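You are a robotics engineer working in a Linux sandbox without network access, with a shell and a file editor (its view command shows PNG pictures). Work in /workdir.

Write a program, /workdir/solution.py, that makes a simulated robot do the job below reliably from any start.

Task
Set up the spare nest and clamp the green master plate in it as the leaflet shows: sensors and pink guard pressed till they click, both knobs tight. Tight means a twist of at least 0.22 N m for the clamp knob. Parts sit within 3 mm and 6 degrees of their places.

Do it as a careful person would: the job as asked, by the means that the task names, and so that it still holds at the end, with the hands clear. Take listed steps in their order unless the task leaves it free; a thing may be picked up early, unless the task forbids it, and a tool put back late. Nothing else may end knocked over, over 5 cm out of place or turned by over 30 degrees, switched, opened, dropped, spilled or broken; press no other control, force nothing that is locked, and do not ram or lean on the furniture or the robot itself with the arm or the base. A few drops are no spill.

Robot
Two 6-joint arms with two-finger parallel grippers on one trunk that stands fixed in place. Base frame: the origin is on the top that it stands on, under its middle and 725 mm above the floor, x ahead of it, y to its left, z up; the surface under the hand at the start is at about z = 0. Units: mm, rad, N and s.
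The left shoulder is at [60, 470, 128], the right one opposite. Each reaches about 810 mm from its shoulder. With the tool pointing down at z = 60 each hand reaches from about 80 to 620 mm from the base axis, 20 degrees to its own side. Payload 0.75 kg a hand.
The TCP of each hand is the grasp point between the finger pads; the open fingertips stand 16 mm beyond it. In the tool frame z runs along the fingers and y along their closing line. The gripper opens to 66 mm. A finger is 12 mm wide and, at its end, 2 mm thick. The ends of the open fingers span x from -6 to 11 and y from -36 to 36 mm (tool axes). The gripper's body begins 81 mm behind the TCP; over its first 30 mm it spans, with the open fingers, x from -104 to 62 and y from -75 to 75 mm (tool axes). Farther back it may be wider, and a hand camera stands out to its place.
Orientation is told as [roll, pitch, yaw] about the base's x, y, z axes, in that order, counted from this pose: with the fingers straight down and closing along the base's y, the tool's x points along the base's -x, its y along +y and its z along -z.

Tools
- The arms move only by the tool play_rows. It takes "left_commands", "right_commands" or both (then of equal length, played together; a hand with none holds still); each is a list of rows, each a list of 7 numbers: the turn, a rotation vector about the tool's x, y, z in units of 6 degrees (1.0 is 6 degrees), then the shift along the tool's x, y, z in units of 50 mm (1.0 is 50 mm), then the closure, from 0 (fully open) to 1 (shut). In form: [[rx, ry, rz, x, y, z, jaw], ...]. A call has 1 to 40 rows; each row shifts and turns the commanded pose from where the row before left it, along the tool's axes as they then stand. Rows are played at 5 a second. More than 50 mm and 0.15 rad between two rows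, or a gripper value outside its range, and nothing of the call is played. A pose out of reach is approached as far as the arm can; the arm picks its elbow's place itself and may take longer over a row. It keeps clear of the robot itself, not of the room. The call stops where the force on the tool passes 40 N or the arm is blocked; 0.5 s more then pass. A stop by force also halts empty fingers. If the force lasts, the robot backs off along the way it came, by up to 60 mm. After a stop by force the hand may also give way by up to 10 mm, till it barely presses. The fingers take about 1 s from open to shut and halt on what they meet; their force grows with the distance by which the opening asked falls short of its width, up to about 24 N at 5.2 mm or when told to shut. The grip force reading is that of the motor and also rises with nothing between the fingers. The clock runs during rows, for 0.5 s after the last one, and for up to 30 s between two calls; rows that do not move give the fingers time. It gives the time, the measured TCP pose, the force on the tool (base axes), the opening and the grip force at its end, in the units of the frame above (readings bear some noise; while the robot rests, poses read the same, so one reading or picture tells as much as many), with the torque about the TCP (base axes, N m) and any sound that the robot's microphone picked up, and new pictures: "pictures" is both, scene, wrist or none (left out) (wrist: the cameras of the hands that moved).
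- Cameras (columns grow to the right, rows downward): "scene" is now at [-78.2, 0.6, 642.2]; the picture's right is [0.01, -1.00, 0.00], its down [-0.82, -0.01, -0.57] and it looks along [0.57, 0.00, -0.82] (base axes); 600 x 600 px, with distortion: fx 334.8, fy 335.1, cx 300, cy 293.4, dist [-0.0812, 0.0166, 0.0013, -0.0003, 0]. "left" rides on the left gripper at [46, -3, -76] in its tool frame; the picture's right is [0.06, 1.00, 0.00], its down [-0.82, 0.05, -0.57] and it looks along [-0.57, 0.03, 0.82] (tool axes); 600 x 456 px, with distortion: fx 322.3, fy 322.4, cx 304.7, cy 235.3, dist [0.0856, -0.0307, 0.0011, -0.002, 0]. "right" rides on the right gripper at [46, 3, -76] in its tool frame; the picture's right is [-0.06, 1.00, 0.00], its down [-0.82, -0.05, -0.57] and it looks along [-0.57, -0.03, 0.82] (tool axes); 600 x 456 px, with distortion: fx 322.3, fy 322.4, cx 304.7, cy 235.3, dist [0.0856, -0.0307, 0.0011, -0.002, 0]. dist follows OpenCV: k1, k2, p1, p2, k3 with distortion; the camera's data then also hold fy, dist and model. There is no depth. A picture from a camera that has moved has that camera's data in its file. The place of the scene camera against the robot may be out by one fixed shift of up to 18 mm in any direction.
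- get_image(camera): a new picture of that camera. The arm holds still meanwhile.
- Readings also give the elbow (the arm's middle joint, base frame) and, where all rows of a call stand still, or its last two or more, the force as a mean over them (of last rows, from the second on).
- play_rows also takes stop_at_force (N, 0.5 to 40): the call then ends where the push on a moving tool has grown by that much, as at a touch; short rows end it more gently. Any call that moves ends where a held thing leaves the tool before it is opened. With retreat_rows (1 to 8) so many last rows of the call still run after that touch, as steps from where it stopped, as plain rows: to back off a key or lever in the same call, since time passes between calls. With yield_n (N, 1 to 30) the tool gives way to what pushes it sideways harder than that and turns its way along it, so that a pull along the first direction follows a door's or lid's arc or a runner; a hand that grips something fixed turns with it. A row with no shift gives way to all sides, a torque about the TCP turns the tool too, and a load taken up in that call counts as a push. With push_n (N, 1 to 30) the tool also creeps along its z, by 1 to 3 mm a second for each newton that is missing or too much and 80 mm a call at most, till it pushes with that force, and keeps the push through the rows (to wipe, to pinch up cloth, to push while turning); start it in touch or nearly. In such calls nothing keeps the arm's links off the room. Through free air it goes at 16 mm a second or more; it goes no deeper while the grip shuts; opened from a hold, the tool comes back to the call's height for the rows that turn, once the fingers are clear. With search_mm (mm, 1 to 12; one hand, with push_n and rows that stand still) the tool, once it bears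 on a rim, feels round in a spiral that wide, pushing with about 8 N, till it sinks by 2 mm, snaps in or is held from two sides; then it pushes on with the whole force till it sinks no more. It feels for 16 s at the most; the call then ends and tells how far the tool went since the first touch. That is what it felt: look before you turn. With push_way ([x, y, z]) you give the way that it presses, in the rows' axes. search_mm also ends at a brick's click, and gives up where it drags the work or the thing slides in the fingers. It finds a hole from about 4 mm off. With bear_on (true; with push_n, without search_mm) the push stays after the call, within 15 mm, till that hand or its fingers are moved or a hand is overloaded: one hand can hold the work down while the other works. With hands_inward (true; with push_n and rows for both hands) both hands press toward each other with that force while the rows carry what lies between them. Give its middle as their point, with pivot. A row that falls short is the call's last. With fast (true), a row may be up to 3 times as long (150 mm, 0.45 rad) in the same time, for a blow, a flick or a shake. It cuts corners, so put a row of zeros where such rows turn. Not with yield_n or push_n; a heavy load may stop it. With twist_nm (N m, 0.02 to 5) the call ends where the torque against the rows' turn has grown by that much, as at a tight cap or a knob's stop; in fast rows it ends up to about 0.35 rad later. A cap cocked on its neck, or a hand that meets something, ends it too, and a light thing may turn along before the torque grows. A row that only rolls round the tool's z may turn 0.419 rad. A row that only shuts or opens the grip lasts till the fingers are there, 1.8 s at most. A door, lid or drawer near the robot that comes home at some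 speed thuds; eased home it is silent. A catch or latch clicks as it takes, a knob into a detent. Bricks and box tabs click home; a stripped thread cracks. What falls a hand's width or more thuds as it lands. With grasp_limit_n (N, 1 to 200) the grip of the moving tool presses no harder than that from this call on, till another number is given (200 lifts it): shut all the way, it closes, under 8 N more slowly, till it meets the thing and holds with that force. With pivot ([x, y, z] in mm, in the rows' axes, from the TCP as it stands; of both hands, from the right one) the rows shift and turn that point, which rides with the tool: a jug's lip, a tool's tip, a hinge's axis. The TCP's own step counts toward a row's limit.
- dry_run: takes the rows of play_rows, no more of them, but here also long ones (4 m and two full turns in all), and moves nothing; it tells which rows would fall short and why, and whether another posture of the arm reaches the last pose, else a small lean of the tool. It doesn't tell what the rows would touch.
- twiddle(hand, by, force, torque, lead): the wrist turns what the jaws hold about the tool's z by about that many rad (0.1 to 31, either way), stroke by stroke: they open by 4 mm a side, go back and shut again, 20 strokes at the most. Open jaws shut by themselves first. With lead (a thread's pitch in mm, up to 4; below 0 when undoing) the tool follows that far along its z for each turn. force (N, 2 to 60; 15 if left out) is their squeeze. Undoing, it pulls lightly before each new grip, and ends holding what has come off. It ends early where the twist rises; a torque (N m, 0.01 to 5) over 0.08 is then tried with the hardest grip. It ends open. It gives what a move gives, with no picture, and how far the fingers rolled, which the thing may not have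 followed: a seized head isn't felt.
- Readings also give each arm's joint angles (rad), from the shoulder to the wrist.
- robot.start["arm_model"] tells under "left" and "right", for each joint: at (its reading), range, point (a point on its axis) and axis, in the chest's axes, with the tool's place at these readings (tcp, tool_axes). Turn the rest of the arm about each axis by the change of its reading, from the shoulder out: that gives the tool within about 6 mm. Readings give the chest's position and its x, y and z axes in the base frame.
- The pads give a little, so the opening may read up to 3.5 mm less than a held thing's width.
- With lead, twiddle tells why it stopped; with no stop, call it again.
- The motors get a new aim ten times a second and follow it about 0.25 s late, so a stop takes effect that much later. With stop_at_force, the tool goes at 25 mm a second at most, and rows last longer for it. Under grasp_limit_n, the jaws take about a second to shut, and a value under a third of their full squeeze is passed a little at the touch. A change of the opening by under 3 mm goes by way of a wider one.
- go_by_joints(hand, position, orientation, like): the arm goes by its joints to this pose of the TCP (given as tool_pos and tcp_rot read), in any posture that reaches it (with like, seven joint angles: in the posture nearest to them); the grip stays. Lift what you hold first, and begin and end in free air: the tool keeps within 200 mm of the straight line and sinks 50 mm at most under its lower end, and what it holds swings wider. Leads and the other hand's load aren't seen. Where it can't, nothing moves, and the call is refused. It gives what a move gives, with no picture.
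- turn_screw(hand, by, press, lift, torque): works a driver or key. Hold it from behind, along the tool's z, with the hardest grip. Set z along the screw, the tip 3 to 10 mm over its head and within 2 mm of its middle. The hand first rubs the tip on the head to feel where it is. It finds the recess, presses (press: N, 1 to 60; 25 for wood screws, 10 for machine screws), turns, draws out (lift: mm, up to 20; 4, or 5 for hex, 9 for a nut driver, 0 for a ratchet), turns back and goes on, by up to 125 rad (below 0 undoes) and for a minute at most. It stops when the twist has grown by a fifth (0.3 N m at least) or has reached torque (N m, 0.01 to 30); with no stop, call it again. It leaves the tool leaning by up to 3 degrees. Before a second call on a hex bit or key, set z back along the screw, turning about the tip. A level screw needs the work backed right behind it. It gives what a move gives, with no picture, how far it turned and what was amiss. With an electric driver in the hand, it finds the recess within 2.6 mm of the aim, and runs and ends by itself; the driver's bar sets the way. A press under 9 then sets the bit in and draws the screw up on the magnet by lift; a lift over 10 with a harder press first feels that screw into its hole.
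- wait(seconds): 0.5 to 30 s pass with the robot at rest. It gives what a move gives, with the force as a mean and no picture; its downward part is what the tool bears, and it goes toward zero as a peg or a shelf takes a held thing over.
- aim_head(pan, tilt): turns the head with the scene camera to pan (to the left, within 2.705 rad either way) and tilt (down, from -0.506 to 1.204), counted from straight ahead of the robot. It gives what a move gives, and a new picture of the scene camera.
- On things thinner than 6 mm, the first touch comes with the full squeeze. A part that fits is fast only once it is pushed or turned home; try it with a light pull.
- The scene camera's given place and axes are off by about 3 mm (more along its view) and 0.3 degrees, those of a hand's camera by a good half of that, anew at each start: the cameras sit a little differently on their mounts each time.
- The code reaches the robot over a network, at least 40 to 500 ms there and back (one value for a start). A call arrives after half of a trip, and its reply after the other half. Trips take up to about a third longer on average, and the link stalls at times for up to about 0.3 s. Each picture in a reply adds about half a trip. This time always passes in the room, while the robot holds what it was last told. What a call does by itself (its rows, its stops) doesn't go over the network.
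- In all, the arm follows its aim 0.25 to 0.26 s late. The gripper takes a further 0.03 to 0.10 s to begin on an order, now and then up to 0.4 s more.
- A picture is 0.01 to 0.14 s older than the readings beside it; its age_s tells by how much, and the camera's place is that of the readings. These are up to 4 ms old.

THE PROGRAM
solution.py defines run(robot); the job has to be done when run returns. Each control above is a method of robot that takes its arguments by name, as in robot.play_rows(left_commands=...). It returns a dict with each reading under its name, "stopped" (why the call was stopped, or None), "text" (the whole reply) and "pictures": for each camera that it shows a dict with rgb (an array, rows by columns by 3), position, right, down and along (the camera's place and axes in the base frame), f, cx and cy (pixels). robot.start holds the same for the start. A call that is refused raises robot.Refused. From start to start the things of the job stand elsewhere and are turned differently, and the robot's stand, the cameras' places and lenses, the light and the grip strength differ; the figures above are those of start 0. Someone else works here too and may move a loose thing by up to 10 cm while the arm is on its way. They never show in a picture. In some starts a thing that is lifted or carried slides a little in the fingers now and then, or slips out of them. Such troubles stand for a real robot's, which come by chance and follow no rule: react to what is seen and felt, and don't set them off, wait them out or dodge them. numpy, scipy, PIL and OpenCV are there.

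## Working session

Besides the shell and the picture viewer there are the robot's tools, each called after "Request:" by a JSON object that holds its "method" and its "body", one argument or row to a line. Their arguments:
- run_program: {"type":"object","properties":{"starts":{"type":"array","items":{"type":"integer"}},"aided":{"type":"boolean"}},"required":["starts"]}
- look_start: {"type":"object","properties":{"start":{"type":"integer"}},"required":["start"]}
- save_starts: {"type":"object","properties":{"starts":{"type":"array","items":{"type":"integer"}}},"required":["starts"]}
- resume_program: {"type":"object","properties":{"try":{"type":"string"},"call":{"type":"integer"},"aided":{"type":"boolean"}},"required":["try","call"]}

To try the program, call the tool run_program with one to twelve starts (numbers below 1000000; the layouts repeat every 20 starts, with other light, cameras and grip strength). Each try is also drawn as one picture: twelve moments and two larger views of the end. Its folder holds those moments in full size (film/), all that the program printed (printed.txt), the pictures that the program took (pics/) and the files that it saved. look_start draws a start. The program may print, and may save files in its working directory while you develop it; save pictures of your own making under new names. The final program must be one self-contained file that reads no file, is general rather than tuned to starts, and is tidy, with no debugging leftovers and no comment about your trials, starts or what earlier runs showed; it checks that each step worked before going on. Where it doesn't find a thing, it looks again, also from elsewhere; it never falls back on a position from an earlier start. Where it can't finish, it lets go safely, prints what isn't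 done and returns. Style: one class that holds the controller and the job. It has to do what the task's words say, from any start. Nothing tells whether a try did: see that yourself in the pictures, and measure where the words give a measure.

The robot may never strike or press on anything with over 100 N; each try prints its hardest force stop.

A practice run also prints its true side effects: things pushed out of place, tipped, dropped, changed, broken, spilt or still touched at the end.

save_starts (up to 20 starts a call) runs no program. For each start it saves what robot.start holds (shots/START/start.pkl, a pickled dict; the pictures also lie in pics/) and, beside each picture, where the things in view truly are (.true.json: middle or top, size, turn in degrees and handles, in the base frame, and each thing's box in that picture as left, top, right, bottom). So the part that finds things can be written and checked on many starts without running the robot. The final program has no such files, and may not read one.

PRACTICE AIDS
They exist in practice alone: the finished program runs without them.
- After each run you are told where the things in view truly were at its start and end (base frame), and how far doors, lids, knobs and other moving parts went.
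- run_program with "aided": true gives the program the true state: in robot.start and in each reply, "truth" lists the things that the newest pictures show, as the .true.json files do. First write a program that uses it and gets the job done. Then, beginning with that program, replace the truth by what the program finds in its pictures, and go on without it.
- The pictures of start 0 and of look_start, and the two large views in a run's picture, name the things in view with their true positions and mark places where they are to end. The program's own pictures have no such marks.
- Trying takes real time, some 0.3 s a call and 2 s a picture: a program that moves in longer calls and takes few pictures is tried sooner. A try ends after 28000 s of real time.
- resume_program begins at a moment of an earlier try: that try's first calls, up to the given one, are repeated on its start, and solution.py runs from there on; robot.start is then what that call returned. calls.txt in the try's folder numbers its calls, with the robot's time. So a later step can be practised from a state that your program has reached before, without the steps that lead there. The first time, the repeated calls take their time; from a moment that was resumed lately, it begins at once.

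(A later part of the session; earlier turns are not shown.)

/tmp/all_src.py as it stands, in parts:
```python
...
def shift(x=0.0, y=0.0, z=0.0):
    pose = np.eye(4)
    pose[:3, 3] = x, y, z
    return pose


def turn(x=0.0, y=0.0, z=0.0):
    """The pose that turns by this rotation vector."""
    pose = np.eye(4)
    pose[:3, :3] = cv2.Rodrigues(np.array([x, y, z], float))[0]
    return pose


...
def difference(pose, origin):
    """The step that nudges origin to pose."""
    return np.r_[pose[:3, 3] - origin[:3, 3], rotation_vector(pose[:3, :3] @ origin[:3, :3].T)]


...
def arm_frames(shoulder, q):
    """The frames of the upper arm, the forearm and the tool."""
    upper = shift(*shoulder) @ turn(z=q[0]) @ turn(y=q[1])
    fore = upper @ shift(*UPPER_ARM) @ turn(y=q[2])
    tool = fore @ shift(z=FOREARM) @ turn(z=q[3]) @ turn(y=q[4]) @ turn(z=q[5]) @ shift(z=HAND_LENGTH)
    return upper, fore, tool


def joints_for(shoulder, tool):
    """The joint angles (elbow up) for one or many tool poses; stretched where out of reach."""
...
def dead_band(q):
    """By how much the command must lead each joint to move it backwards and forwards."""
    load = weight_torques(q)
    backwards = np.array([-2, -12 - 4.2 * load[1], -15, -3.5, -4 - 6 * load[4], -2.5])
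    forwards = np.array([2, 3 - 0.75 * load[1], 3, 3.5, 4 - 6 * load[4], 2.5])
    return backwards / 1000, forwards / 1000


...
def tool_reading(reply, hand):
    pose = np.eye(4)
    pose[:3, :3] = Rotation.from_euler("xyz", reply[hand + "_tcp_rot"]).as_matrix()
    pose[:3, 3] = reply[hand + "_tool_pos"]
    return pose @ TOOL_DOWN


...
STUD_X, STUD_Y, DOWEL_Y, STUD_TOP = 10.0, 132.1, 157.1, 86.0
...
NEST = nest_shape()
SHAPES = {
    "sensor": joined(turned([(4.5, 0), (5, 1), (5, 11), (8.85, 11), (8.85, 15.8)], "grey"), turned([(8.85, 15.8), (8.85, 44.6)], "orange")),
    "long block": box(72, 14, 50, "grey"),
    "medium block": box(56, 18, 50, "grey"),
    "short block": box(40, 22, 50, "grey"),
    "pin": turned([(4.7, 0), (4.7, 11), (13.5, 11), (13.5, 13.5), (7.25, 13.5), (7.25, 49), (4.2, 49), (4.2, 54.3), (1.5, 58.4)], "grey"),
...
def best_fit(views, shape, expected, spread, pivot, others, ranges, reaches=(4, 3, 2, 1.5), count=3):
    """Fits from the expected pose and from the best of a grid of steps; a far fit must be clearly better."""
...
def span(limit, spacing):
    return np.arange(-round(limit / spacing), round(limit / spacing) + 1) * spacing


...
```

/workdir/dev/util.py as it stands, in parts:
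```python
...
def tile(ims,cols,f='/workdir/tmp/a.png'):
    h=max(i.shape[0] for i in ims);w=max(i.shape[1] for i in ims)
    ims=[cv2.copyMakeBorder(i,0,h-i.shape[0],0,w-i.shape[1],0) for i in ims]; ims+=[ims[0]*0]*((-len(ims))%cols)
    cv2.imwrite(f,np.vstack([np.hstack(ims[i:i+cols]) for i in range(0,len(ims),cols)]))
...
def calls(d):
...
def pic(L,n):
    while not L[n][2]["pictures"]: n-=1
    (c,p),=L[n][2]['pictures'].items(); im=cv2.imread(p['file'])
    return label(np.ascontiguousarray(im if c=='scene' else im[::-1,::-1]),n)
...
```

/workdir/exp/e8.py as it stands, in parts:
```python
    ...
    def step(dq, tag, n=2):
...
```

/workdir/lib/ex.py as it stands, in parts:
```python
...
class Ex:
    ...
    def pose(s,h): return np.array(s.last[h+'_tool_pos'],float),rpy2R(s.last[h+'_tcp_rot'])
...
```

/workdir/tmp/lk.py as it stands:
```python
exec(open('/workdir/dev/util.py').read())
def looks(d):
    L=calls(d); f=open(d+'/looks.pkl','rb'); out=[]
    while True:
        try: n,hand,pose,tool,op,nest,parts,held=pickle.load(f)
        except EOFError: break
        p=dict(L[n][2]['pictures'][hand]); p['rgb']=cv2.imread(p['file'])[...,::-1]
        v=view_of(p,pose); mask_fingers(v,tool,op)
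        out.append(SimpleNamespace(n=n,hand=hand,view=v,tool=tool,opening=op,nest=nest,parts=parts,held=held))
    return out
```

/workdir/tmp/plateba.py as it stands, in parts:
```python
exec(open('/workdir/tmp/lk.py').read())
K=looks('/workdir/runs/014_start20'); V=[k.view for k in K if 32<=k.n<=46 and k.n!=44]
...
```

```bash
cd /workdir; for s in 40 60 80; do echo "== $s"; grep -E "TRIAL|stirred|FAILED|plan|pushed|fingers|pressed|before| snap|None" runs/015_start$s/notes.txt | sed -E 's/ +/ /g; s/\] \[[^]]*\]$/]/' | cut -c1-90 | awk '{printf "%s%s", $0, (/TRIAL/ ? "  ->  " : "\n")}'; done
```

```text
== 40
14 fingers right 0.9433962264150944 [-1.22 -1.4 0.05]
27 fingers left 0.9921383647798742 [ 1.02 -1.33 -3.32]
28 plan medium block right 3.18 lean 5 w 18.0 [ 299.14 -482.7 50. ] [110. 90. 50.] False
41 plan medium block left 0.37 lean 5 w 18.0 [110. 90. 50.] [420.3 107.08 54. ] True
57 TRIAL (2, 0) [ 2.42 -0.48 18.41]  ->  58 stirred [ 0.61 -1.48 4.06]
62 TRIAL (0, 2) [-0.5 1.73 15.16]  ->  63 stirred [1.26 2.79 9.02]
69 TRIAL (-2, 0) [-2. -1.36 14.04]  ->  70 stirred [-0.07 -1. 6.41]
74 TRIAL (0, -2) [-0.15 -2.71 16.25]  ->  75 stirred [ 0.46 -1.56 4.9 ]
79 TRIAL (2.2, 2.2) [ 2.15 2.42 16.32]  ->  80 stirred [3. 0.48 9.74]
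84 TRIAL (-2.2, -2.2) [-2.07 -1.85 15.51]  ->  85 stirred [-2.19 -3.23 9.72]
92 stirred [ 0.27 -1.17 5.48]
93 pushed [-0.08 -1.2 -1.96]
96 plan long block right 3.16 lean 5 w 14.0 [ 335.14 -232.7 0. ] [110. 90. 0.] False
110 plan long block left 0.39 lean 5 w 14.0 [110. 90. 0.] [503.27 93.89 4. ] True
126 TRIAL (2, 0) [ 2.19 -0.91 20.95]  ->  127 stirred [ 4.66 -0.23 12.32]
133 TRIAL (0, 2) [-1.68 3.4 14.2 ]  ->  134 stirred [ 0.48 -0.49 8.45]
140 TRIAL (-2, 0) [-2.99 -1.04 16.82]  ->  141 stirred [-0.55 -0.71 6.06]
146 TRIAL (0, -2) [-0.28 -2.16 16.51]  ->  147 stirred [ 0.67 -1.05 2.98]
153 TRIAL (2.2, 2.2) [ 2.07 1.28 19.71]  ->  154 stirred [ 0.5 -1.62 6.92]
160 TRIAL (-2.2, -2.2) [-1.98 -3.53 18.18]  ->  161 stirred [-0.26 -1.01 4.13]
169 stirred [-0.19 -0.86 3.99]
170 pushed [-0.26 -0.52 -1.95]
== 60
15 fingers right 0.7059748427672956 [ 1.07 -0.26 -1.88]
16 plan sensor right 0.40 lean 5 w 18 [ 387.91 -340.18 0. ] [345.81 6.96 5. ] True
30 TRIAL (2, 0) [ 1.94 -1.21 14.06]  ->  31 stirred [0.58 0.7 0.93]
37 TRIAL (0, 2) [-0.51 3.7 20.86]  ->  38 stirred [1.56 1.36 3. ]
43 TRIAL (-2, 0) [-2.21 0.2 14.71]  ->  44 stirred [0.58 0.62 4.59]
50 TRIAL (0, -2) [ 0.45 -3.8 13.69]  ->  51 stirred [0.74 0.76 3.8 ]
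57 TRIAL (2.2, 2.2) [ 2.5 1.8 14.2]  ->  58 stirred [ 0.84 0.99 -0.77]
64 TRIAL (-2.2, -2.2) [-1.79 -1.97 16.38]  ->  65 stirred [-0.53 -0.48 9. ]
73 stirred [0.64 0.83 7.35]
74 pushed [ 0.98 1.07 -1.92]
74 before [ 1.76 1.22 -2.14]
75 pressed [ 1.8 1.26 -2.02]
75 None
78 plan pin right 0.23 lean 0 w 15 [ 230.91 -111.18 0. ] [279.64 -53.46 5. ] True
93 TRIAL (2, 0) [ 3.37 0.78 14.92]  ->  94 stirred [0.9 0.12 2.27]
98 TRIAL (0, 2) [-0.72 1.68 14.2 ]  ->  99 stirred [ 1.34 3.87 11.48]
105 TRIAL (-2, 0) [-1.33 -0.07 16.85]  ->  106 stirred [-1.99 2.86 11.52]
110 TRIAL (0, -2) [-0.58 -2.36 15.87]  ->  111 stirred [ 1.57 0.37 11.82]
115 TRIAL (2.2, 2.2) [ 2.33 1.64 14.53]  ->  116 stirred [1.92 1.95 4.22]
121 TRIAL (-2.2, -2.2) [-2.03 -2.47 13.75]  ->  122 stirred [ 0.54 0.21 10.66]
129 stirred [ 0.35 -0.34 2.9 ]
130 pushed [ 0.4 0.18 -0.16]
133 plan post right 3.04 lean 30 w 16 [ 528.91 -377.18 5. ] [523.29 1.37 5. ] True
148 TRIAL (2, 0) [ 2.41 -0.85 14.37]  ->  149 stirred [ 3.71 2.48 11.11]
155 TRIAL (0, 2) [ 1.13 2.01 18.57]  ->  156 stirred [ 2.37 4.5 11.54]
161 TRIAL (-2, 0) [-1.92 0.7 14. ]  ->  162 stirred [ 0.89 3.16 11.89]
167 TRIAL (0, -2) [ 0.29 -2.02 16.32]  ->  168 stirred [-0.97 -1.26 0.83]
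172 TRIAL (2.2, 2.2) [ 1.49 2.22 15.29]  ->  173 stirred [1.95 1.86 2.65]
179 TRIAL (-2.2, -2.2) [-2.11 -2.65 10.74]  ->  180 stirred [ 0.58 0.96 10.53]
188 stirred [ 1.18 3.03 11.46]
195 stirred [-0.38 -1.07 -6.47]
196 pushed [-0.23 -1.1 -1.89]
== 80
13 fingers right 0.910377358490566 [ 3.69 2.05 -0.93]
14 plan pillar right 1.61 lean 15 w 24.0 [ 180.12 -119.45 0. ] [407.75 -85. 16. ] True
28 TRIAL (2, 0) [ 1.99 1.38 74.43]  ->  29 stirred [ 3.38 0.71 70.05]
34 TRIAL (0, 2) [ 0.17 2.58 75.01]  ->  35 stirred [ 1.25 4.4 70.45]
40 TRIAL (-2, 0) [-2.15 0.38 75.12]  ->  41 stirred [-0.62 -0.1 62.8 ]
47 TRIAL (0, -2) [-0.24 -1.63 73.21]  ->  48 stirred [ 0.46 -0.14 62.79]
53 TRIAL (2.2, 2.2) [ 1.8 2.48 73.36]  ->  54 stirred [ 3.06 5.14 70.89]
60 stirred [-0.55 0.56 61.34]
61 pushed [-0.3 -0.62 43.67]
62 pushed [-0.53 -0.76 28.44]
63 pushed [-0.8 -0.89 15.13]
64 pushed [-0.76 -1.24 2.34]
65 pushed [-1.03 -0.7 0.8 ]
68 plan finger right 0.37 lean 0 w 22 [ 89.12 -119.45 10. ] [407.69 -72.5 69. ] True
82 TRIAL (2, 0) [ 1.84 -0.61 32.79]  ->  83 stirred [ 3.26 0.63 26.17]
89 TRIAL (0, 2) [ 0.31 2.92 33.46]  ->  90 stirred [ 1.19 3.32 26.05]
95 TRIAL (-2, 0) [-1.93 0.17 32.83]  ->  96 stirred [-0.16 -0.7 19.83]
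102 TRIAL (0, -2) [ 0.41 -1.64 33.57]  ->  103 stirred [-0.21 -2.39 17.83]
109 TRIAL (2.2, 2.2) [ 1.28 2.55 32.9 ]  ->  110 stirred [ 3.45 3.07 26.77]
118 stirred [ 1.47 -1. 19.66]
119 pushed [-0.54 -1.7 1.63]
122 plan collar right 0.33 lean 0 w 22 [ 502.12 -489.45 9. ] [407.69 -72.5 78. ] True
137 TRIAL (2, 0) [ 2.97 0.28 21.7 ]  ->  138 stirred [ 3.72 1.07 16.01]
142 TRIAL (0, 2) [-0.06 2.44 23.51]  ->  143 stirred [-0.69 3.24 16.72]
147 TRIAL (-2, 0) [-2.45 -0.3 19.62]  ->  148 stirred [-0.47 -0.77 10.32]
154 TRIAL (0, -2) [-0.83 -3.34 23.59]  ->  155 stirred [-0.44 -0.56 9.29]
160 TRIAL (2.2, 2.2) [ 1.81 2.12 23.58]  ->  161 stirred [ 3.55 3.88 16.77]
169 stirred [0.49 0.74 8.05]
170 pushed [0.02 0.36 1.84]
173 plan knob right 0.51 lean 0 w 34 [154.12 65.55 0. ] [407.69 -72.5 78. ] True
191 right_tool_pos: [416.7, -82.4, 172.7] | right_tcp_rot: [-0.025, -0.09, -0.825] | right
193 right_tool_pos: [416.2, -83.1, 173.7] | right_tcp_rot: [-0.026, -0.092, -0.825] | righ
195 right_tool_pos: [416.2, -83.1, 173.9] | right_tcp_rot: [-0.026, -0.092, -0.825] | righ
197 right_tool_pos: [416.2, -83.1, 174.1] | right_tcp_rot: [-0.026, -0.092, -0.825] | righ
```

```bash
cd /workdir && sed -n '/plan knob/,$p' runs/015_start0/notes.txt | sed -E 's/ +/ /g; s/right_(tool_pos|tcp_rot|contact_force|mean force)[^|]*\| //g' | cut -c1-420; echo; sed -n '/plan plate/,$p' runs/015_start20/notes.txt | sed -E 's/ +/ /g' | cut -c1-160
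```

```text
80 plan knob right 0.51 lean 0 w 34 [170.67 51.12 0. ] [423.33 -87.01 78. ] True
82 measure knob share 0.76 n 81 step [3.33 0.57 0.77] [ 0.02 -0.01 -0. ]
85 pre [-0.06 -0.13 -0.08] [-0.58 0.11 0.02]
88 held knob share 0.68 n 54 step [ 0.02 -0.09 -0.37] [-0.01 -1.41 0.01]
90 held knob share 0.66 n 52 step [ 0. -0.05 -0.04] [ 0. -0.1 0. ]
90 nest nest share 0.76 n 122 step [0.31 0.15 0.56] [0. 0.06 0.08]
94 above [ 0.62 -0.3 13.26] [ 0.15 -0.33 0.23]
95 sunk [ 0.31 -0.2 11.64] [-0.08 -0.08 -0.37]
97 twiddled [-0.07 -0.3 9.56] [ -3.02 -2.13 -120.16]
97 right_torque: [0.28, -0.11, 0.07] | right_grip_width: 49.7 | right_grasp_force: 0.1 | fingers rolled: 3.002 | strokes: 3
98 []
99 twiddled [ 0.34 0.69 67.06] [ -3. -2.65 -172.77]
99 right_torque: [0.26, -0.14, 0.04] | right_grip_width: 65.7 | right_grasp_force: 0.2 | stopped: the force on the tool changed by as much as was asked; the commanded pose is now the measured one | fingers rolled: 1.082 | strokes: 2
100 []
101 twiddled [ 0.51 0.59 71.27] [ -2.81 -2.42 -173.12]
101 right_torque: [0.03, 0.13, -0.01] | right_grip_width: 0.0 | right_grasp_force: 2.4 | fingers rolled: 0.0 | strokes: 0 | stopped: the jaws are shut, and hold nothing
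102 []
103 twiddled [ 0.71 0.58 71.27] [ -2.8 -2.42 -173.11]
103 right_torque: [0.03, 0.08, -0.01] | right_grip_width: 0.0 | right_grasp_force: 2.0 | fingers rolled: 0.0 | strokes: 0 | stopped: the jaws are shut, and hold nothing
104 []
107 measure knob share 0.43 n 43 step [-1.54 -3.37 0.09] [ 0.01 -0.01 -0. ]

209 plan plate left 0.28 lean 0 w 8 [411.85 371.11 40. ] [401.15 40.89 54. ] True
212 measure plate share 0.90 n 261 step [ 0.95 -0.6 0.9 ] [-0.1 -0.06 -0.07]
216 pre [0.1 0.69 0.66] [ 0.36 1.01 -0.17]
219 held plate share 0.85 n 128 step [ 0.22 0.34 -0. ] [ 0.54 -0.14 0.09]
221 held plate share 0.85 n 128 step [ 0.08 0.03 -0.02] [-0.05 0. 0.02]
221 nest nest share 0.16 n 18 step [-0.8 0.02 -0.6 ] [0. 0.03 0. ]
225 above [-0.49 0.71 14.39] [ 0.02 -0.02 -0.01]
226 stirred [0.01 0.58 1.77] [ 0.74 0.62 -0.38]
227 pushed [-0.46 0.62 -0.53] [ 0.86 0.79 -0.26]
230 measure plate share 0.83 n 188 step [-0.44 0.19 -0.6 ] [ 0.06 0.01 -0.07]
230 plan guard right inf lean 0 w 24 [ 145.85 -361.89 0. ] [ 280. -290. 20.5] False
232 FAILED the right arm was stopped: stopped in row 20 (right hand): the arm was blocked (arm near the robot's body); the commanded pose is now the measured on
```

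```bash
cd /workdir && for s in 0 20; do echo "== $s"; grep -E "above|stirred|FAILED|plan|pushed|pre " runs/015_start$s/notes.txt | sed -E 's/ +/ /g; s/\] \[[^]]*\]$/]/' | cut -c1-70 | awk '{printf "%s%s", $0, (/plan/ ? "\n   " : " ")}' | sed 's/ \([0-9]* plan\)/\n\1/g'; echo; done; sed -n '/plan knob/,$p' runs/015_start80/notes.txt | sed -E 's/ +/ /g; s/right_(tool_pos|tcp_rot|contact_force|mean force)[^|]*\| //g' | cut -c1-300
python - <<'EOF'
exec(open('/workdir/dev/util.py').read())
# stiffness per joint: J^T w against lead, over all play_rows replies
for s in (60,80):
    L=calls(f'/workdir/runs/015_start{s}'); sh=np.array([60,-470,128.]); h='right'
    T=tool_reading(L[0][2],h); q=joints_for(sh,T); T=arm_frames(sh,q+np.mean(dead_band(q),0))[2]
    rows=[]
    for i,(n,a,o) in enumerate(L[1:],1):
        if n=='twiddle' or 'push_n' in a: break
        if n!='play_rows' or 'right_commands' not in a: continue
        for r in a['right_commands']: T=T@shift(*np.array(r[3:6])*50)@turn(*np.array(r[:3])*np.radians(6))
        q=joints_for(sh,tool_reading(o,h)); c=joints_for(sh,T)
        J=np.array([difference(arm_frames(sh,q+1e-4*e)[2],arm_frames(sh,q)[2])/1e-4 for e in np.eye(6)]); J[:,:3]/=1000
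        rows.append((c-q,J@np.r_[o[h+'_contact_force'],o[h+'_torque']]))
    D,Tq=map(np.array,zip(*rows))
    for k in range(6): p=np.polyfit(D[:,k],Tq[:,k],1); print(s,k+1,'k %.1f'%-p[0],'corr %.2f'%np.corrcoef(D[:,k],Tq[:,k])[0,1],'lead sd %.1f'%(1e3*D[:,k].std()),'tq sd %.3f'%Tq[:,k].std())
EOF
```

```text
== 0
16 plan pillar right 1.61 lean 15 w 24.0 [ 196.67 -133.88 0. ] [423.3 
   21 pre [-0.02 0.78 0.95] 30 above [-2.66 -0.26 73.98] 31 stirred [ 0.45 0.51 61.56] 32 pushed [ 0.15 -0.07 42.05] 33 pushed [-0.24 -0.37 28.8 ] 34 pushed [-0.57 -0.23 17.11] 35 pushed [-0.66 -0.26 5.67] 36 pushed [-0.68 -0.17 0.44]
39 plan finger right 0.37 lean 0 w 22 [ 105.67 -133.88 10. ] [423.33 -
   45 pre [-1.03 -0.51 -1.02] 54 above [-1.11 -0.91 33.23] 55 stirred [-0.36 -1.86 15.99] 56 pushed [ 0.78 -0.73 -0.01]
59 plan collar right 0.33 lean 0 w 22 [ 518.67 -504.88 9. ] [423.33 -8
   67 pre [ 0.58 -0.33 -0.59] 75 above [ 0.25 0.27 23.59] 76 stirred [-0.06 0.92 10.9 ] 77 pushed [-0.01 0.34 0.13]
80 plan knob right 0.51 lean 0 w 34 [170.67 51.12 0. ] [423.33 -87.01 
   85 pre [-0.06 -0.13 -0.08] 94 above [ 0.62 -0.3 13.26] 
== 20
28 plan long block left 8.97 lean 50 w 14.0 [ 318.85 -231.89 0. ] [150
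   37 pre [-0.38 0.61 -0.45]
45 plan long block left 0.48 lean 5 w 14.0 [150. 260. 0.] [487.03 95.6
   49 pre [-0.18 -0.57 1.36] 56 above [-0.58 -0.1 15.01] 57 stirred [-0.06 -0.03 10.06] 62 above [-0.36 -0.71 15.31] 63 stirred [-0.26 -0.84 4.18] 64 pushed [-0.34 -1.67 -0.72]
67 plan medium block right 3.08 lean 0 w 18.0 [ 282.85 -481.89 50. ] [
   73 pre [-0.2 0.28 1.03]
81 plan medium block left 0.38 lean 5 w 18.0 [200. -50. 50.] [404.07 1
   87 pre [0.74 0.77 1.59] 95 above [ 0.54 -0.58 16.34] 96 stirred [ 0.14 -0.49 6.02] 97 pushed [ 0.17 -0.39 -2.5 ]
100 plan short block right 3.13 lean 5 w 22.0 [ 615.85 -438.89 0. ] [2
   109 pre [1.28 2. 4.67]
117 plan short block left 0.36 lean 0 w 22.0 [200. -50. 50.] [320.1 11
   124 pre [-0.18 0.51 -0.98] 133 above [ 0.23 0.32 19.16] 134 stirred [-0.03 -0.52 4.42] 135 pushed [ 0.15 -0.6 -2.32]
138 plan pin right 1.04 lean 15 w 15 [ 231.85 -111.89 0. ] [491.44 -54
   145 pre [0.06 0.88 1.01] 154 above [ 1.23 -0.03 17.53] 155 stirred [ 2.18 1.3 16.87] 161 above [ 1.17 0.28 16.26] 162 stirred [-0.02 -0.53 -0.15] 163 pushed [ 0.4 -0.36 -0.3 ]
166 plan pin right 0.23 lean 0 w 15 [ 272.85 -396.89 0. ] [280.54 -54.
   173 pre [-0.55 -0.07 0.8 ] 182 above [ 0.17 1.79 16.99] 183 stirred [ 0.32 -0.02 2.6 ] 184 pushed [0.48 0.26 0.13]
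187 plan pin right 0.58 lean 10 w 15 [ 325.85 -311.89 0. ] [280.92 62.
   195 pre [-0.36 0.55 -1.31] 204 above [ 0.09 0.57 17.12] 205 stirred [0.71 0.93 2.74] 206 pushed [ 0.62 0.4 -0.44]
209 plan plate left 0.28 lean 0 w 8 [411.85 371.11 40. ] [401.15 40.89
   216 pre [0.1 0.69 0.66] 225 above [-0.49 0.71 14.39] 226 stirred [0.01 0.58 1.77] 227 pushed [-0.46 0.62 -0.53]
230 plan guard right inf lean 0 w 24 [ 145.85 -361.89 0. ] [ 280. -290
   232 FAILED the right arm was stopped: stopped in row 20 (right hand):  
173 plan knob right 0.51 lean 0 w 34 [154.12 65.55 0. ] [407.69 -72.5 78. ] True
175 measure knob share 0.82 n 86 step [ 3.34 -1.73 0.2 ] [ 0.03 -0.01 -0. ]
179 pre [-0.77 0.06 -1.17] [-0.51 0.31 0.14]
182 held knob share 0.69 n 58 step [-0.02 0.06 -0.25] [-0. -0.69 -0. ]
184 held knob share 0.63 n 52 step [ 0.09 -0.05 -0.43] [-0.02 -0.25 0. ]
184 nest nest share 0.74 n 109 step [0.13 0.79 0.68] [-0. 0.05 0.12]
188 above [ 0.19 0.75 16.38] [ 0.8 -0.84 -0. ]
189 sunk [ 1.01 0.53 10.58] [ 0.47 -0.36 -0.12]
191 twiddled [ 0.52 0.48 67.3 ] [ -0.36 -0.4 -93.36]
191 right_torque: [0.28, -0.12, 0.05] | right_grip_width: 65.6 | right_grasp_force: 0.0 | stopped: the force on the tool changed by as much as was asked; the commanded pose is now the measured one | fingers rolled: 2.967 | strokes: 4
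192 []
193 twiddled [ 0.02 -0.29 68.26] [ -0.43 -0.53 -93.36]
193 right_torque: [-0.14, 0.25, 0.03] | right_grip_width: 0.0 | right_grasp_force: 8.0 | fingers rolled: 0.0 | strokes: 0 | stopped: the jaws are shut, and hold nothing
194 []
195 twiddled [ 0.02 -0.3 68.46] [ -0.43 -0.53 -93.35]
195 right_torque: [-0.13, 0.19, 0.0] | right_grip_width: 0.0 | right_grasp_force: 7.6 | fingers rolled: 0.0 | strokes: 0 | stopped: the jaws are shut, and hold nothing
196 []
197 twiddled [ 0.02 -0.3 68.66] [ -0.43 -0.53 -93.35]
197 right_torque: [-0.08, 0.19, -0.03] | right_grip_width: 0.0 | right_grasp_force: 8.0 | fingers rolled: 0.0 | strokes: 0 | stopped: the jaws are shut, and hold nothing
198 []
201 measure knob share 0.69 n 72 step [-0.97 -2.67 0.93] [-0.03 -0.02 -0. ]
60 1 k 27.1 corr -0.15 lead sd 2.5 tq sd 0.434
60 2 k 30.6 corr -0.32 lead sd 19.8 tq sd 1.865
60 3 k 136.7 corr -0.32 lead sd 7.8 tq sd 3.305
60 4 k 13.5 corr -0.18 lead sd 2.4 tq sd 0.173
60 5 k 57.6 corr -0.11 lead sd 5.3 tq sd 2.673
60 6 k 4.3 corr -0.48 lead sd 3.7 tq sd 0.033
80 1 k 60.3 corr -0.42 lead sd 2.5 tq sd 0.364
80 2 k 73.6 corr -0.65 lead sd 21.2 tq sd 2.418
80 3 k 191.8 corr -0.41 lead sd 6.1 tq sd 2.837
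80 4 k 5.8 corr -0.13 lead sd 2.9 tq sd 0.130
80 5 k 66.2 corr -0.13 lead sd 4.2 tq sd 2.058
80 6 k 3.5 corr -0.42 lead sd 4.1 tq sd 0.034
```

```bash
cd /workdir && cat > tmp/leads.py <<'EOF'
exec(open('/workdir/dev/util.py').read())
def leads(d,h):
    L=calls(d); sh=np.array([60,-470 if h=='right' else 470,128.])
    T=tool_reading(L[0][2],h); q0=joints_for(sh,T); T=arm_frames(sh,q0+np.mean(dead_band(q0),0))[2]; out=[]; c0=joints_for(sh,T)
    for i,(n,a,o) in enumerate(L[1:],1):
        if n=='twiddle' or 'push_n' in a or (isinstance(o,dict) and o.get('stopped')): break
        if n!='play_rows' or h+'_commands' not in a: continue
        cs=[c0]
        for r in a[h+'_commands']: T=T@shift(*np.array(r[3:6])*50)@turn(*np.array(r[:3])*np.radians(6)); cs.append(joints_for(sh,T))
        q=joints_for(sh,tool_reading(o,h)); c=joints_for(sh,T)
        out.append(SimpleNamespace(i=i,q=q,dq=q-q0,lead=c-q,dc=c-c0,rows=len(a[h+'_commands']),cs=np.array(cs),o=o)); q0,c0=q,c
    return out
if __name__=='__main__':
  for d,lo,hi in (('015_start0',84,96),('015_start20',149,164),('015_start20',176,184)):
    for r in leads('/workdir/runs/'+d,'right'):
        if lo<=r.i<=hi: print(r.i,r.rows,'q23 %.2f %.2f'%tuple(r.q[1:3]),'dc',np.round(1e3*r.dc[[1,2,4]]),'dq',np.round(1e3*r.dq[[1,2,4]]),'lead',np.round(1e3*r.lead),'band2',np.round(1e3*np.array(dead_band(r.q))[:,1]),np.round(r.o['right_contact_force']))
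    print()
EOF
python tmp/leads.py
```

```text
84 3 q23 0.75 1.08 dc [  0.  -0. -20.] dq [  6.  -6. -12.] lead [ -1. -20.  -0.   0.  -2.  -7.] band2 [-52.  -4.] [ -4. -19.  -1.]
85 5 q23 0.76 1.08 dc [19.  1. -1.] dq [ 9.  3. -4.] lead [ -1. -10.  -3.  -0.   1.  -7.] band2 [-52.  -4.] [ 0. -2.  2.]
86 2 q23 0.76 1.08 dc [0. 0. 0.] dq [ 3. -1.  1.] lead [ -1. -13.  -1.  -0.   0.  -7.] band2 [-52.  -4.] [ -1. -12.   3.]
87 6 q23 0.71 1.00 dc [ -87. -101.  141.] dq [-51. -80. 129.] lead [ -1. -49. -22.  -0.  13. -12.] band2 [-52.  -4.] [-1.  3. -6.]
89 11 q23 0.69 0.78 dc [ -13. -226.  257.] dq [ -18. -220.  260.] lead [ -2. -45. -28.  -3.  10.  -6.] band2 [-52.  -4.] [-1. -2. -8.]
91 6 q23 0.66 0.92 dc [ -30.  154. -134.] dq [ -27.  139. -132.] lead [ -1. -48. -13.  -2.   7. -11.] band2 [-51.  -4.] [12. 16.  1.]
92 5 q23 0.68 0.93 dc [63.  1. 15.] dq [19.  6.  7.] lead [  3.  -4. -17.   2.  15. -10.] band2 [-52.  -4.] [-6. -8. -2.]
93 3 q23 0.68 0.93 dc [-50.  -1. -12.] dq [-2. -1. -1.] lead [  3. -52. -17.   2.   4.  -7.] band2 [-52.  -4.] [ 0. -1. -6.]
94 3 q23 0.68 0.92 dc [-0.  0. -3.] dq [-3. -1. -2.] lead [  3. -49. -15.  -2.   3.  -7.] band2 [-52.  -4.] [ 9. 11. -2.]
95 7 q23 0.69 0.92 dc [64. -0. -2.] dq [ 6. -6.  5.] lead [  3.   8. -10.   4.  -5. -13.] band2 [-52.  -4.] [-15. -19.   6.]

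149 11 q23 1.02 0.40 dc [  938. -1585.   760.] dq [  892. -1546.   736.] lead [ -2.  10. -60.  -2.  34.  -2.] band2 [-57.  -5.] [4. 5. 4.]
151 6 q23 0.93 0.68 dc [-136.  311. -200.] dq [ -97.  276. -163.] lead [ -2. -29. -25.  -3.  -3.  -5.] band2 [-56.  -5.] [-10. -10.  -3.]
152 5 q23 0.95 0.66 dc [ 61.  -5. -23.] dq [ 25. -18. -29.] lead [ -0.   7. -12.  -3.   3.  -7.] band2 [-57.  -5.] [-18. -18.   7.]
153 3 q23 0.96 0.64 dc [-0.  0. 23.] dq [  6. -13.  18.] lead [ 2.  1.  1. -7.  7. -4.] band2 [-57.  -5.] [-14. -14.   5.]
154 3 q23 0.95 0.65 dc [-0.  0. 10.] dq [-2.  5.  2.] lead [ 3.  4. -3.  0. 15. -6.] band2 [-57.  -5.] [-5. -5.  6.]
155 27 q23 0.95 0.65 dc [ 30.   3. -16.] dq [ -1.   4. -11.] lead [ -1.  34.  -5.  -5.  10. -11.] band2 [-57.  -5.] [11. 14. 26.]
156 5 q23 0.99 0.56 dc [ -12. -115.  100.] dq [ 34. -98. 104.] lead [ -1. -11. -21.  -4.   6.  -5.] band2 [-57.  -5.] [-18. -19.  -4.]
158 5 q23 0.96 0.65 dc [ -65.   98. -113.] dq [ -32.   98. -117.] lead [ -1. -44. -22.  -3.  10.  -8.] band2 [-57.  -5.] [22. 22.  1.]
159 4 q23 0.95 0.66 dc [ -8.  -1. -18.] dq [ -3.   4. -19.] lead [  0. -49. -26.  -5.  11.  -4.] band2 [-57.  -5.] [22. 22. -1.]
160 4 q23 0.94 0.66 dc [-7. -0.  5.] dq [-8.  7. -3.] lead [  2. -48. -34.  -3.  19.  -8.] band2 [-57.  -5.] [12. 11. -4.]
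161 3 q23 0.95 0.66 dc [  0.  -0. -10.] dq [  2. -10.   2.] lead [ -2. -50. -24.  -2.   7.  -6.] band2 [-57.  -5.] [ 6.  6. -4.]
162 26 q23 0.98 0.64 dc [69.  1. -5.] dq [ 35. -15.   5.] lead [ -0. -15.  -8.  -3.  -3.  -1.] band2 [-57.  -5.] [-19. -19.  -1.]
163 12 q23 0.99 0.63 dc [21. -6. 13.] dq [ 4. -7.  3.] lead [ 3.  2. -7. -1.  6. -8.] band2 [-57.  -5.] [-4. -5.  8.]
164 2 q23 0.98 0.65 dc [0. 0. 0.] dq [ -7.  14. -17.] lead [ 10.   8. -21.   3.  23.  -4.] band2 [-57.  -5.] [18. 15. 14.]

177 14 q23 0.51 1.34 dc [  788. -1029.   266.] dq [  766. -1016.   255.] lead [  4.  -6. -29.  -5.  16.  -3.] band2 [-47.  -3.] [ -5. -14.  -3.]
179 5 q23 0.54 1.37 dc [ 21.  61. -84.] dq [ 27.  33. -67.] lead [  2. -11.  -1.  -5.  -1.  -0.] band2 [-48.  -3.] [0. 3. 4.]
180 4 q23 0.55 1.38 dc [17.  0. -5.] dq [17.  3. -8.] lead [ -0. -11.  -4.  -2.   1.  -1.] band2 [-48.  -3.] [0. 1. 4.]
181 3 q23 0.55 1.38 dc [-46.  -0.  -0.] dq [-7.  7. -4.] lead [ -2. -50. -11.  -2.   5.  -8.] band2 [-48.  -3.] [ 6. 10. -4.]
182 3 q23 0.54 1.38 dc [  0.  -0. -12.] dq [ -4.  -1. -10.] lead [ -3. -46. -11.  -2.   3.  -6.] band2 [-48.  -3.] [ 4.  7. -5.]
183 26 q23 0.57 1.39 dc [63.  0. -9.] dq [29.  1. -9.] lead [ -6. -12. -12.  -2.   3.  -6.] band2 [-48.  -3.] [-1.  2.  3.]
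184 12 q23 0.58 1.38 dc [16.  0. -2.] dq [ 6. -3. -1.] lead [  2.  -2.  -9.  -4.   2. -10.] band2 [-48.  -3.] [-2. -3.  9.]
```

```bash
cd /workdir && awk '$1>=138 && $1<=166' runs/015_start20/notes.txt | sed -E 's/ +/ /g' | cut -c1-130; python - <<'EOF'
exec(open('/workdir/dev/util.py').read())
L=calls('/workdir/runs/015_start20')
for i in range(148,166):
    o=L[i][2]
    if 'truth' in o and o['pictures']: print(i,[(t['centre'],t['tilt']) for t in o['truth'] if t['name']=='nest pin' and t['centre'][0]>400])
L=calls('/workdir/runs/015_start0')
ims=[pic(L,n) for n in (90,96,98,100)]
L=calls('/workdir/runs/015_start80')
ims+=[pic(L,n) for n in (190,192)]
tile([cv2.resize(i,None,fx=.9,fy=.9,interpolation=cv2.INTER_AREA) for i in ims],3)
EOF
```

```text
138 measure short block share 0.50 n 28 step [ 0.35 -0.09 -0.23] [-0.01 -0.01 -0.72]
138 plan pin right 1.04 lean 15 w 15 [ 231.85 -111.89 0. ] [491.44 -54.8 5. ] True
141 measure pin share 0.76 n 122 step [ 0.46 0.17 -0.54] [0.02 0.01 0. ]
145 pre [0.06 0.88 1.01] [-0.13 0.23 -0.06]
148 held pin share 0.54 n 54 step [ 0.07 -0.03 -0.32] [-0.14 -0.7 0.03]
150 held pin share 0.58 n 58 step [ 0.3 0.04 -0.61] [-0.07 -0.76 0.01]
150 nest nest share 0.59 n 41 step [-3.15 -4.3 -6.99] [-0.1 -0.16 0.15]
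154 above [ 1.23 -0.03 17.53] [ 0.04 -0.2 -0.27]
155 stirred [ 2.18 1.3 16.87] [ 0.34 -0.5 -0.23]
157 held pin share 0.69 n 70 step [ 0.22 0.04 -0.62] [ 0.03 -0.59 -0. ]
157 nest nest share 0.74 n 53 step [1.38 1.08 1.58] [-0.07 -0.06 0.13]
161 above [ 1.17 0.28 16.26] [ 0.38 -0.8 0.15]
162 stirred [-0.02 -0.53 -0.15] [-0.27 0.48 0.32]
163 pushed [ 0.4 -0.36 -0.3 ] [-0.32 0.5 -0.36]
166 measure pin share 0.64 n 103 step [2.5 1.54 0.13] [-0.08 -0.04 0. ]
166 plan pin right 0.23 lean 0 w 15 [ 272.85 -396.89 0. ] [280.54 -54.12 5. ] True
148 []
150 [([495.0, -43.0, 89.0], 2)]
157 [([488.0, -54.0, 54.0], 4)]
```

View /workdir/tmp/a.png

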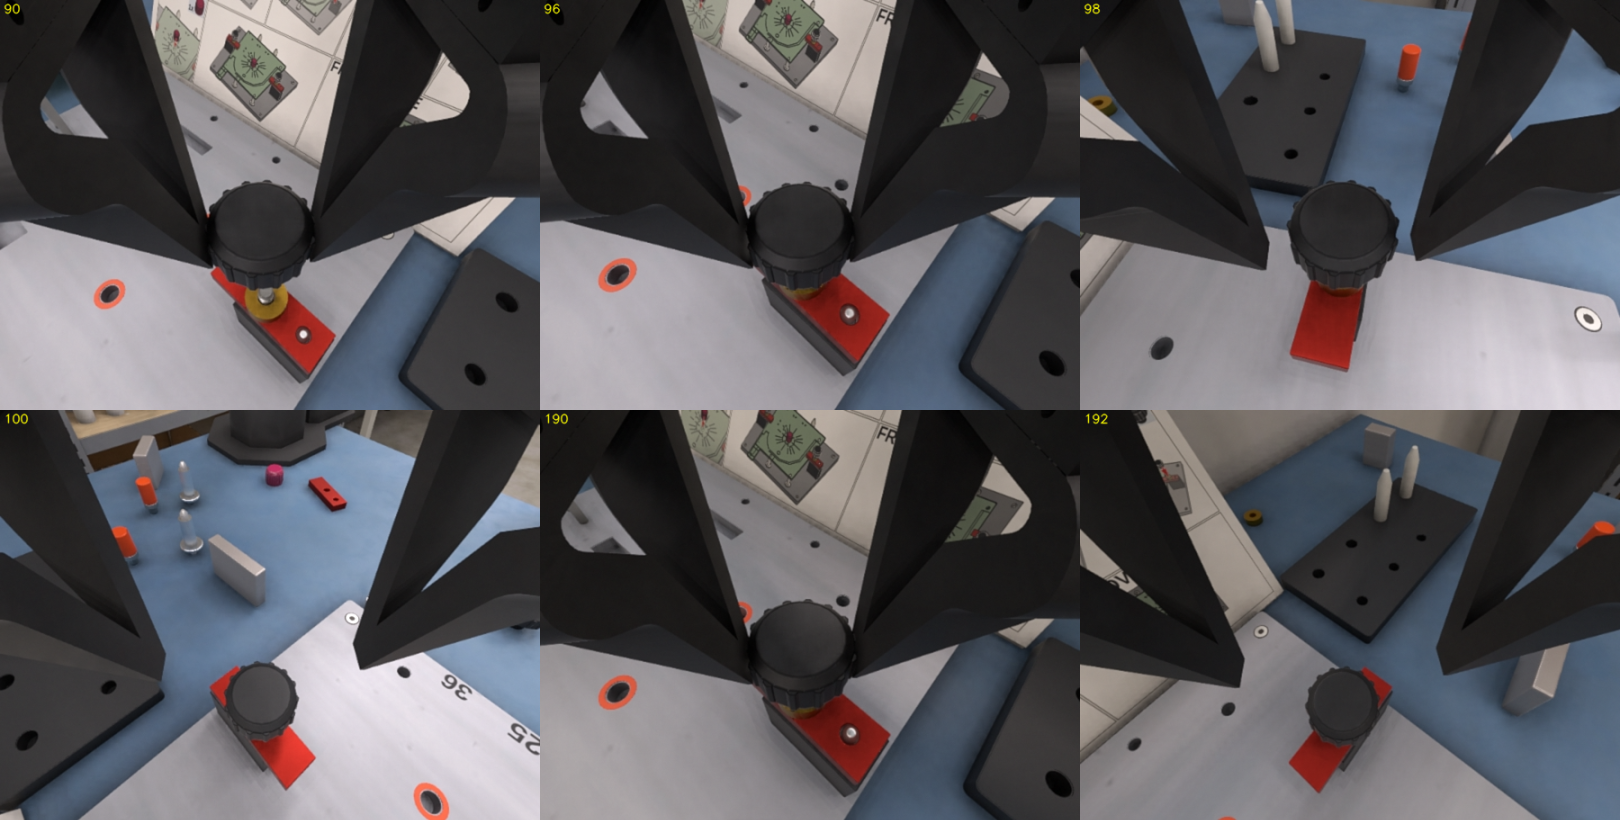

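```bash
cd /workdir && python - <<'EOF'
exec(open('/workdir/tmp/lk.py').read())
for s,ns in ((0,(95,97,99)),(80,(189,191))):
    L=calls(f'/workdir/runs/015_start{s}')
    for n in ns:
        o=L[n][2]; print(s,n,L[n][0],o['time_s'],o['right_tool_pos'],o['right_tcp_rot'],o['right_joint angles'],o['right_contact_force'],o['right_grip_width'])
    print(L[ns[-1]][2]['text'][-420:])
    K=looks(f'/workdir/runs/015_start{s}')
    for k in K[-3:]:
        seat=k.nest@shift(STUD_X,-STUD_Y,78); oth=[SimpleNamespace(shape=SHAPES[a],pose=b) for a,b in k.parts if a in('pillar','finger')]
        f=best_fit([k.view],NEST,k.nest,[2]*3+[.005]*3,seat[:3,3],oth,(span(4,1),span(4,1),span(4,1),0,0,0)); seat=f.pose@shift(STUD_X,-STUD_Y,78)
        g=best_fit([k.view],SHAPES['knob'],seat,[.3,.3,10,.03,.03,.001],seat[:3,3],(),(0,0,np.arange(0,40,1.),0,0,0))
        print(k.n,'nest %.2f %d'%(f.share,f.count),f.step[:3],'knob %.2f %d'%(g.share,g.count),g.step[:3],np.degrees(g.step[3:]))
    print([t for n,a,o in L[-30:] if isinstance(o,dict) for t in o.get('truth',[]) if 'knob' in t['name']][-2:])
EOF
ls runs/015_start0; tail -20 runs/015_start0/calls.txt | cut -c1-200
```

```text
0 95 play_rows 212.7 [417.1, -83.2, 114.1] [-0.094, 0.044, 0.813] [0.86, 0.686, 0.0, 0.92, -0.091, 1.587, 0.044] [-14.7, -18.6, 5.8] 32.3
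0 97 twiddle 230.5 [417.4, -82.6, 112.1] [-0.009, -0.115, -1.278] [0.86, 0.709, 0.0, 0.885, -0.093, 1.616, 2.136] [-8.4, -9.9, -5.3] 49.7
0 99 twiddle 269.3 [417.8, -81.2, 169.5] [0.082, -0.063, -2.218] [0.859, 0.733, 0.0, 0.646, -0.087, 1.819, 3.054] [-11.0, -12.7, -8.0] 65.7
ight_grip_width: 65.7
right_grasp_force: 0.2
right_joint angles: [0.859, 0.733, 0.0, 0.646, -0.087, 1.819, 3.054]
right_elbow: [221.0, -283.5, 312.0]
chest position: [-0.1, -0.0, 128.0]
chest axes: [[1.0, 0.0, 0.0], [0.0, 1.0, 0.0], [0.0, 0.0, 1.0]]
head pan, tilt: [0.007, 0.969]
stopped: the force on the tool changed by as much as was asked; the commanded pose is now the measured one
fingers rolled: 1.082
strokes: 2
90 nest 0.73 132 [0.27 0.17 0.55] knob 0.25 26 [ 0.02  0.02 -1.23] [-0.96  0.11  0.  ]
96 nest 0.67 114 [ 0.39 -0.48  1.12] knob 0.50 41 [-0.03  0.04 10.6 ] [-1.09  0.26  0.  ]
107 nest 0.63 83 [-0.28 -3.47 -1.35] knob 0.82 81 [-0.13  0.12 10.48] [-1.14 -1.6   0.  ]
[]
80 189 play_rows 404.8 [417.1, -83.0, 116.0] [-0.091, 0.024, 0.82] [0.86, 0.667, 0.0, 0.944, -0.091, 1.56, 0.04] [-10.8, -11.5, 6.8] 32.4
80 191 twiddle 456.8 [416.7, -82.4, 172.7] [-0.025, -0.09, -0.825] [0.86, 0.695, 0.0, 0.705, -0.089, 1.777, 1.67] [-2.4, -3.7, -3.6] 65.6
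right_grip_width: 65.6
right_grasp_force: 0.0
right_joint angles: [0.86, 0.695, 0.0, 0.705, -0.089, 1.777, 1.67]
right_elbow: [215.4, -289.6, 321.3]
chest position: [-0.0, -0.0, 128.2]
chest axes: [[1.0, 0.0, 0.0], [0.0, 1.0, 0.0], [0.0, 0.0, 1.0]]
head pan, tilt: [-0.005, 1.103]
stopped: the force on the tool changed by as much as was asked; the commanded pose is now the measured one
fingers rolled: 2.967
strokes: 4
184 nest 0.65 112 [0.04 0.63 0.4 ] knob 0.26 27 [-0.03 -0.05 -1.22] [ 0.31 -0.2  -0.  ]
190 nest 0.73 125 [0.44 0.33 1.35] knob 0.61 51 [ 0.06  0.04 10.21] [-2.17  1.38  0.  ]
201 nest 0.27 27 [-5.08 -4.43 -1.11] knob 0.38 40 [ 0.15  0.01 10.22] [-0.36  2.04 -0.  ]
[]
calls.pkl
calls.txt
dbg_018_measure.jpg
dbg_024_held.jpg
dbg_026_held.jpg
dbg_026_nest.jpg
dbg_039_measure.jpg
dbg_041_measure.jpg
dbg_048_held.jpg
dbg_050_held.jpg
dbg_050_nest.jpg
dbg_059_measure.jpg
dbg_061_measure.jpg
dbg_070_held.jpg
dbg_072_held.jpg
dbg_072_nest.jpg
dbg_080_measure.jpg
dbg_082_measure.jpg
dbg_088_held.jpg
dbg_090_held.jpg
dbg_090_nest.jpg
dbg_107_measure.jpg
film
film.png
looks.pkl
notes.txt
pics
printed.txt
solution.py
90 203.2 s get_image
91 206.0 s play_rows
92 207.8 s play_rows
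93 209.2 s play_rows
94 210.6 s play_rows
95 212.7 s play_rows
96 213.0 s get_image
97 230.5 s twiddle
98 230.7 s get_image
99 269.3 s twiddle
100 269.6 s get_image
101 274.1 s twiddle
102 274.3 s get_image
103 276.7 s twiddle
104 277.0 s get_image
105 278.5 s play_rows
106 280.9 s play_rows
107 281.1 s get_image
108 286.3 s play_rows
109 286.6 s get_image
```

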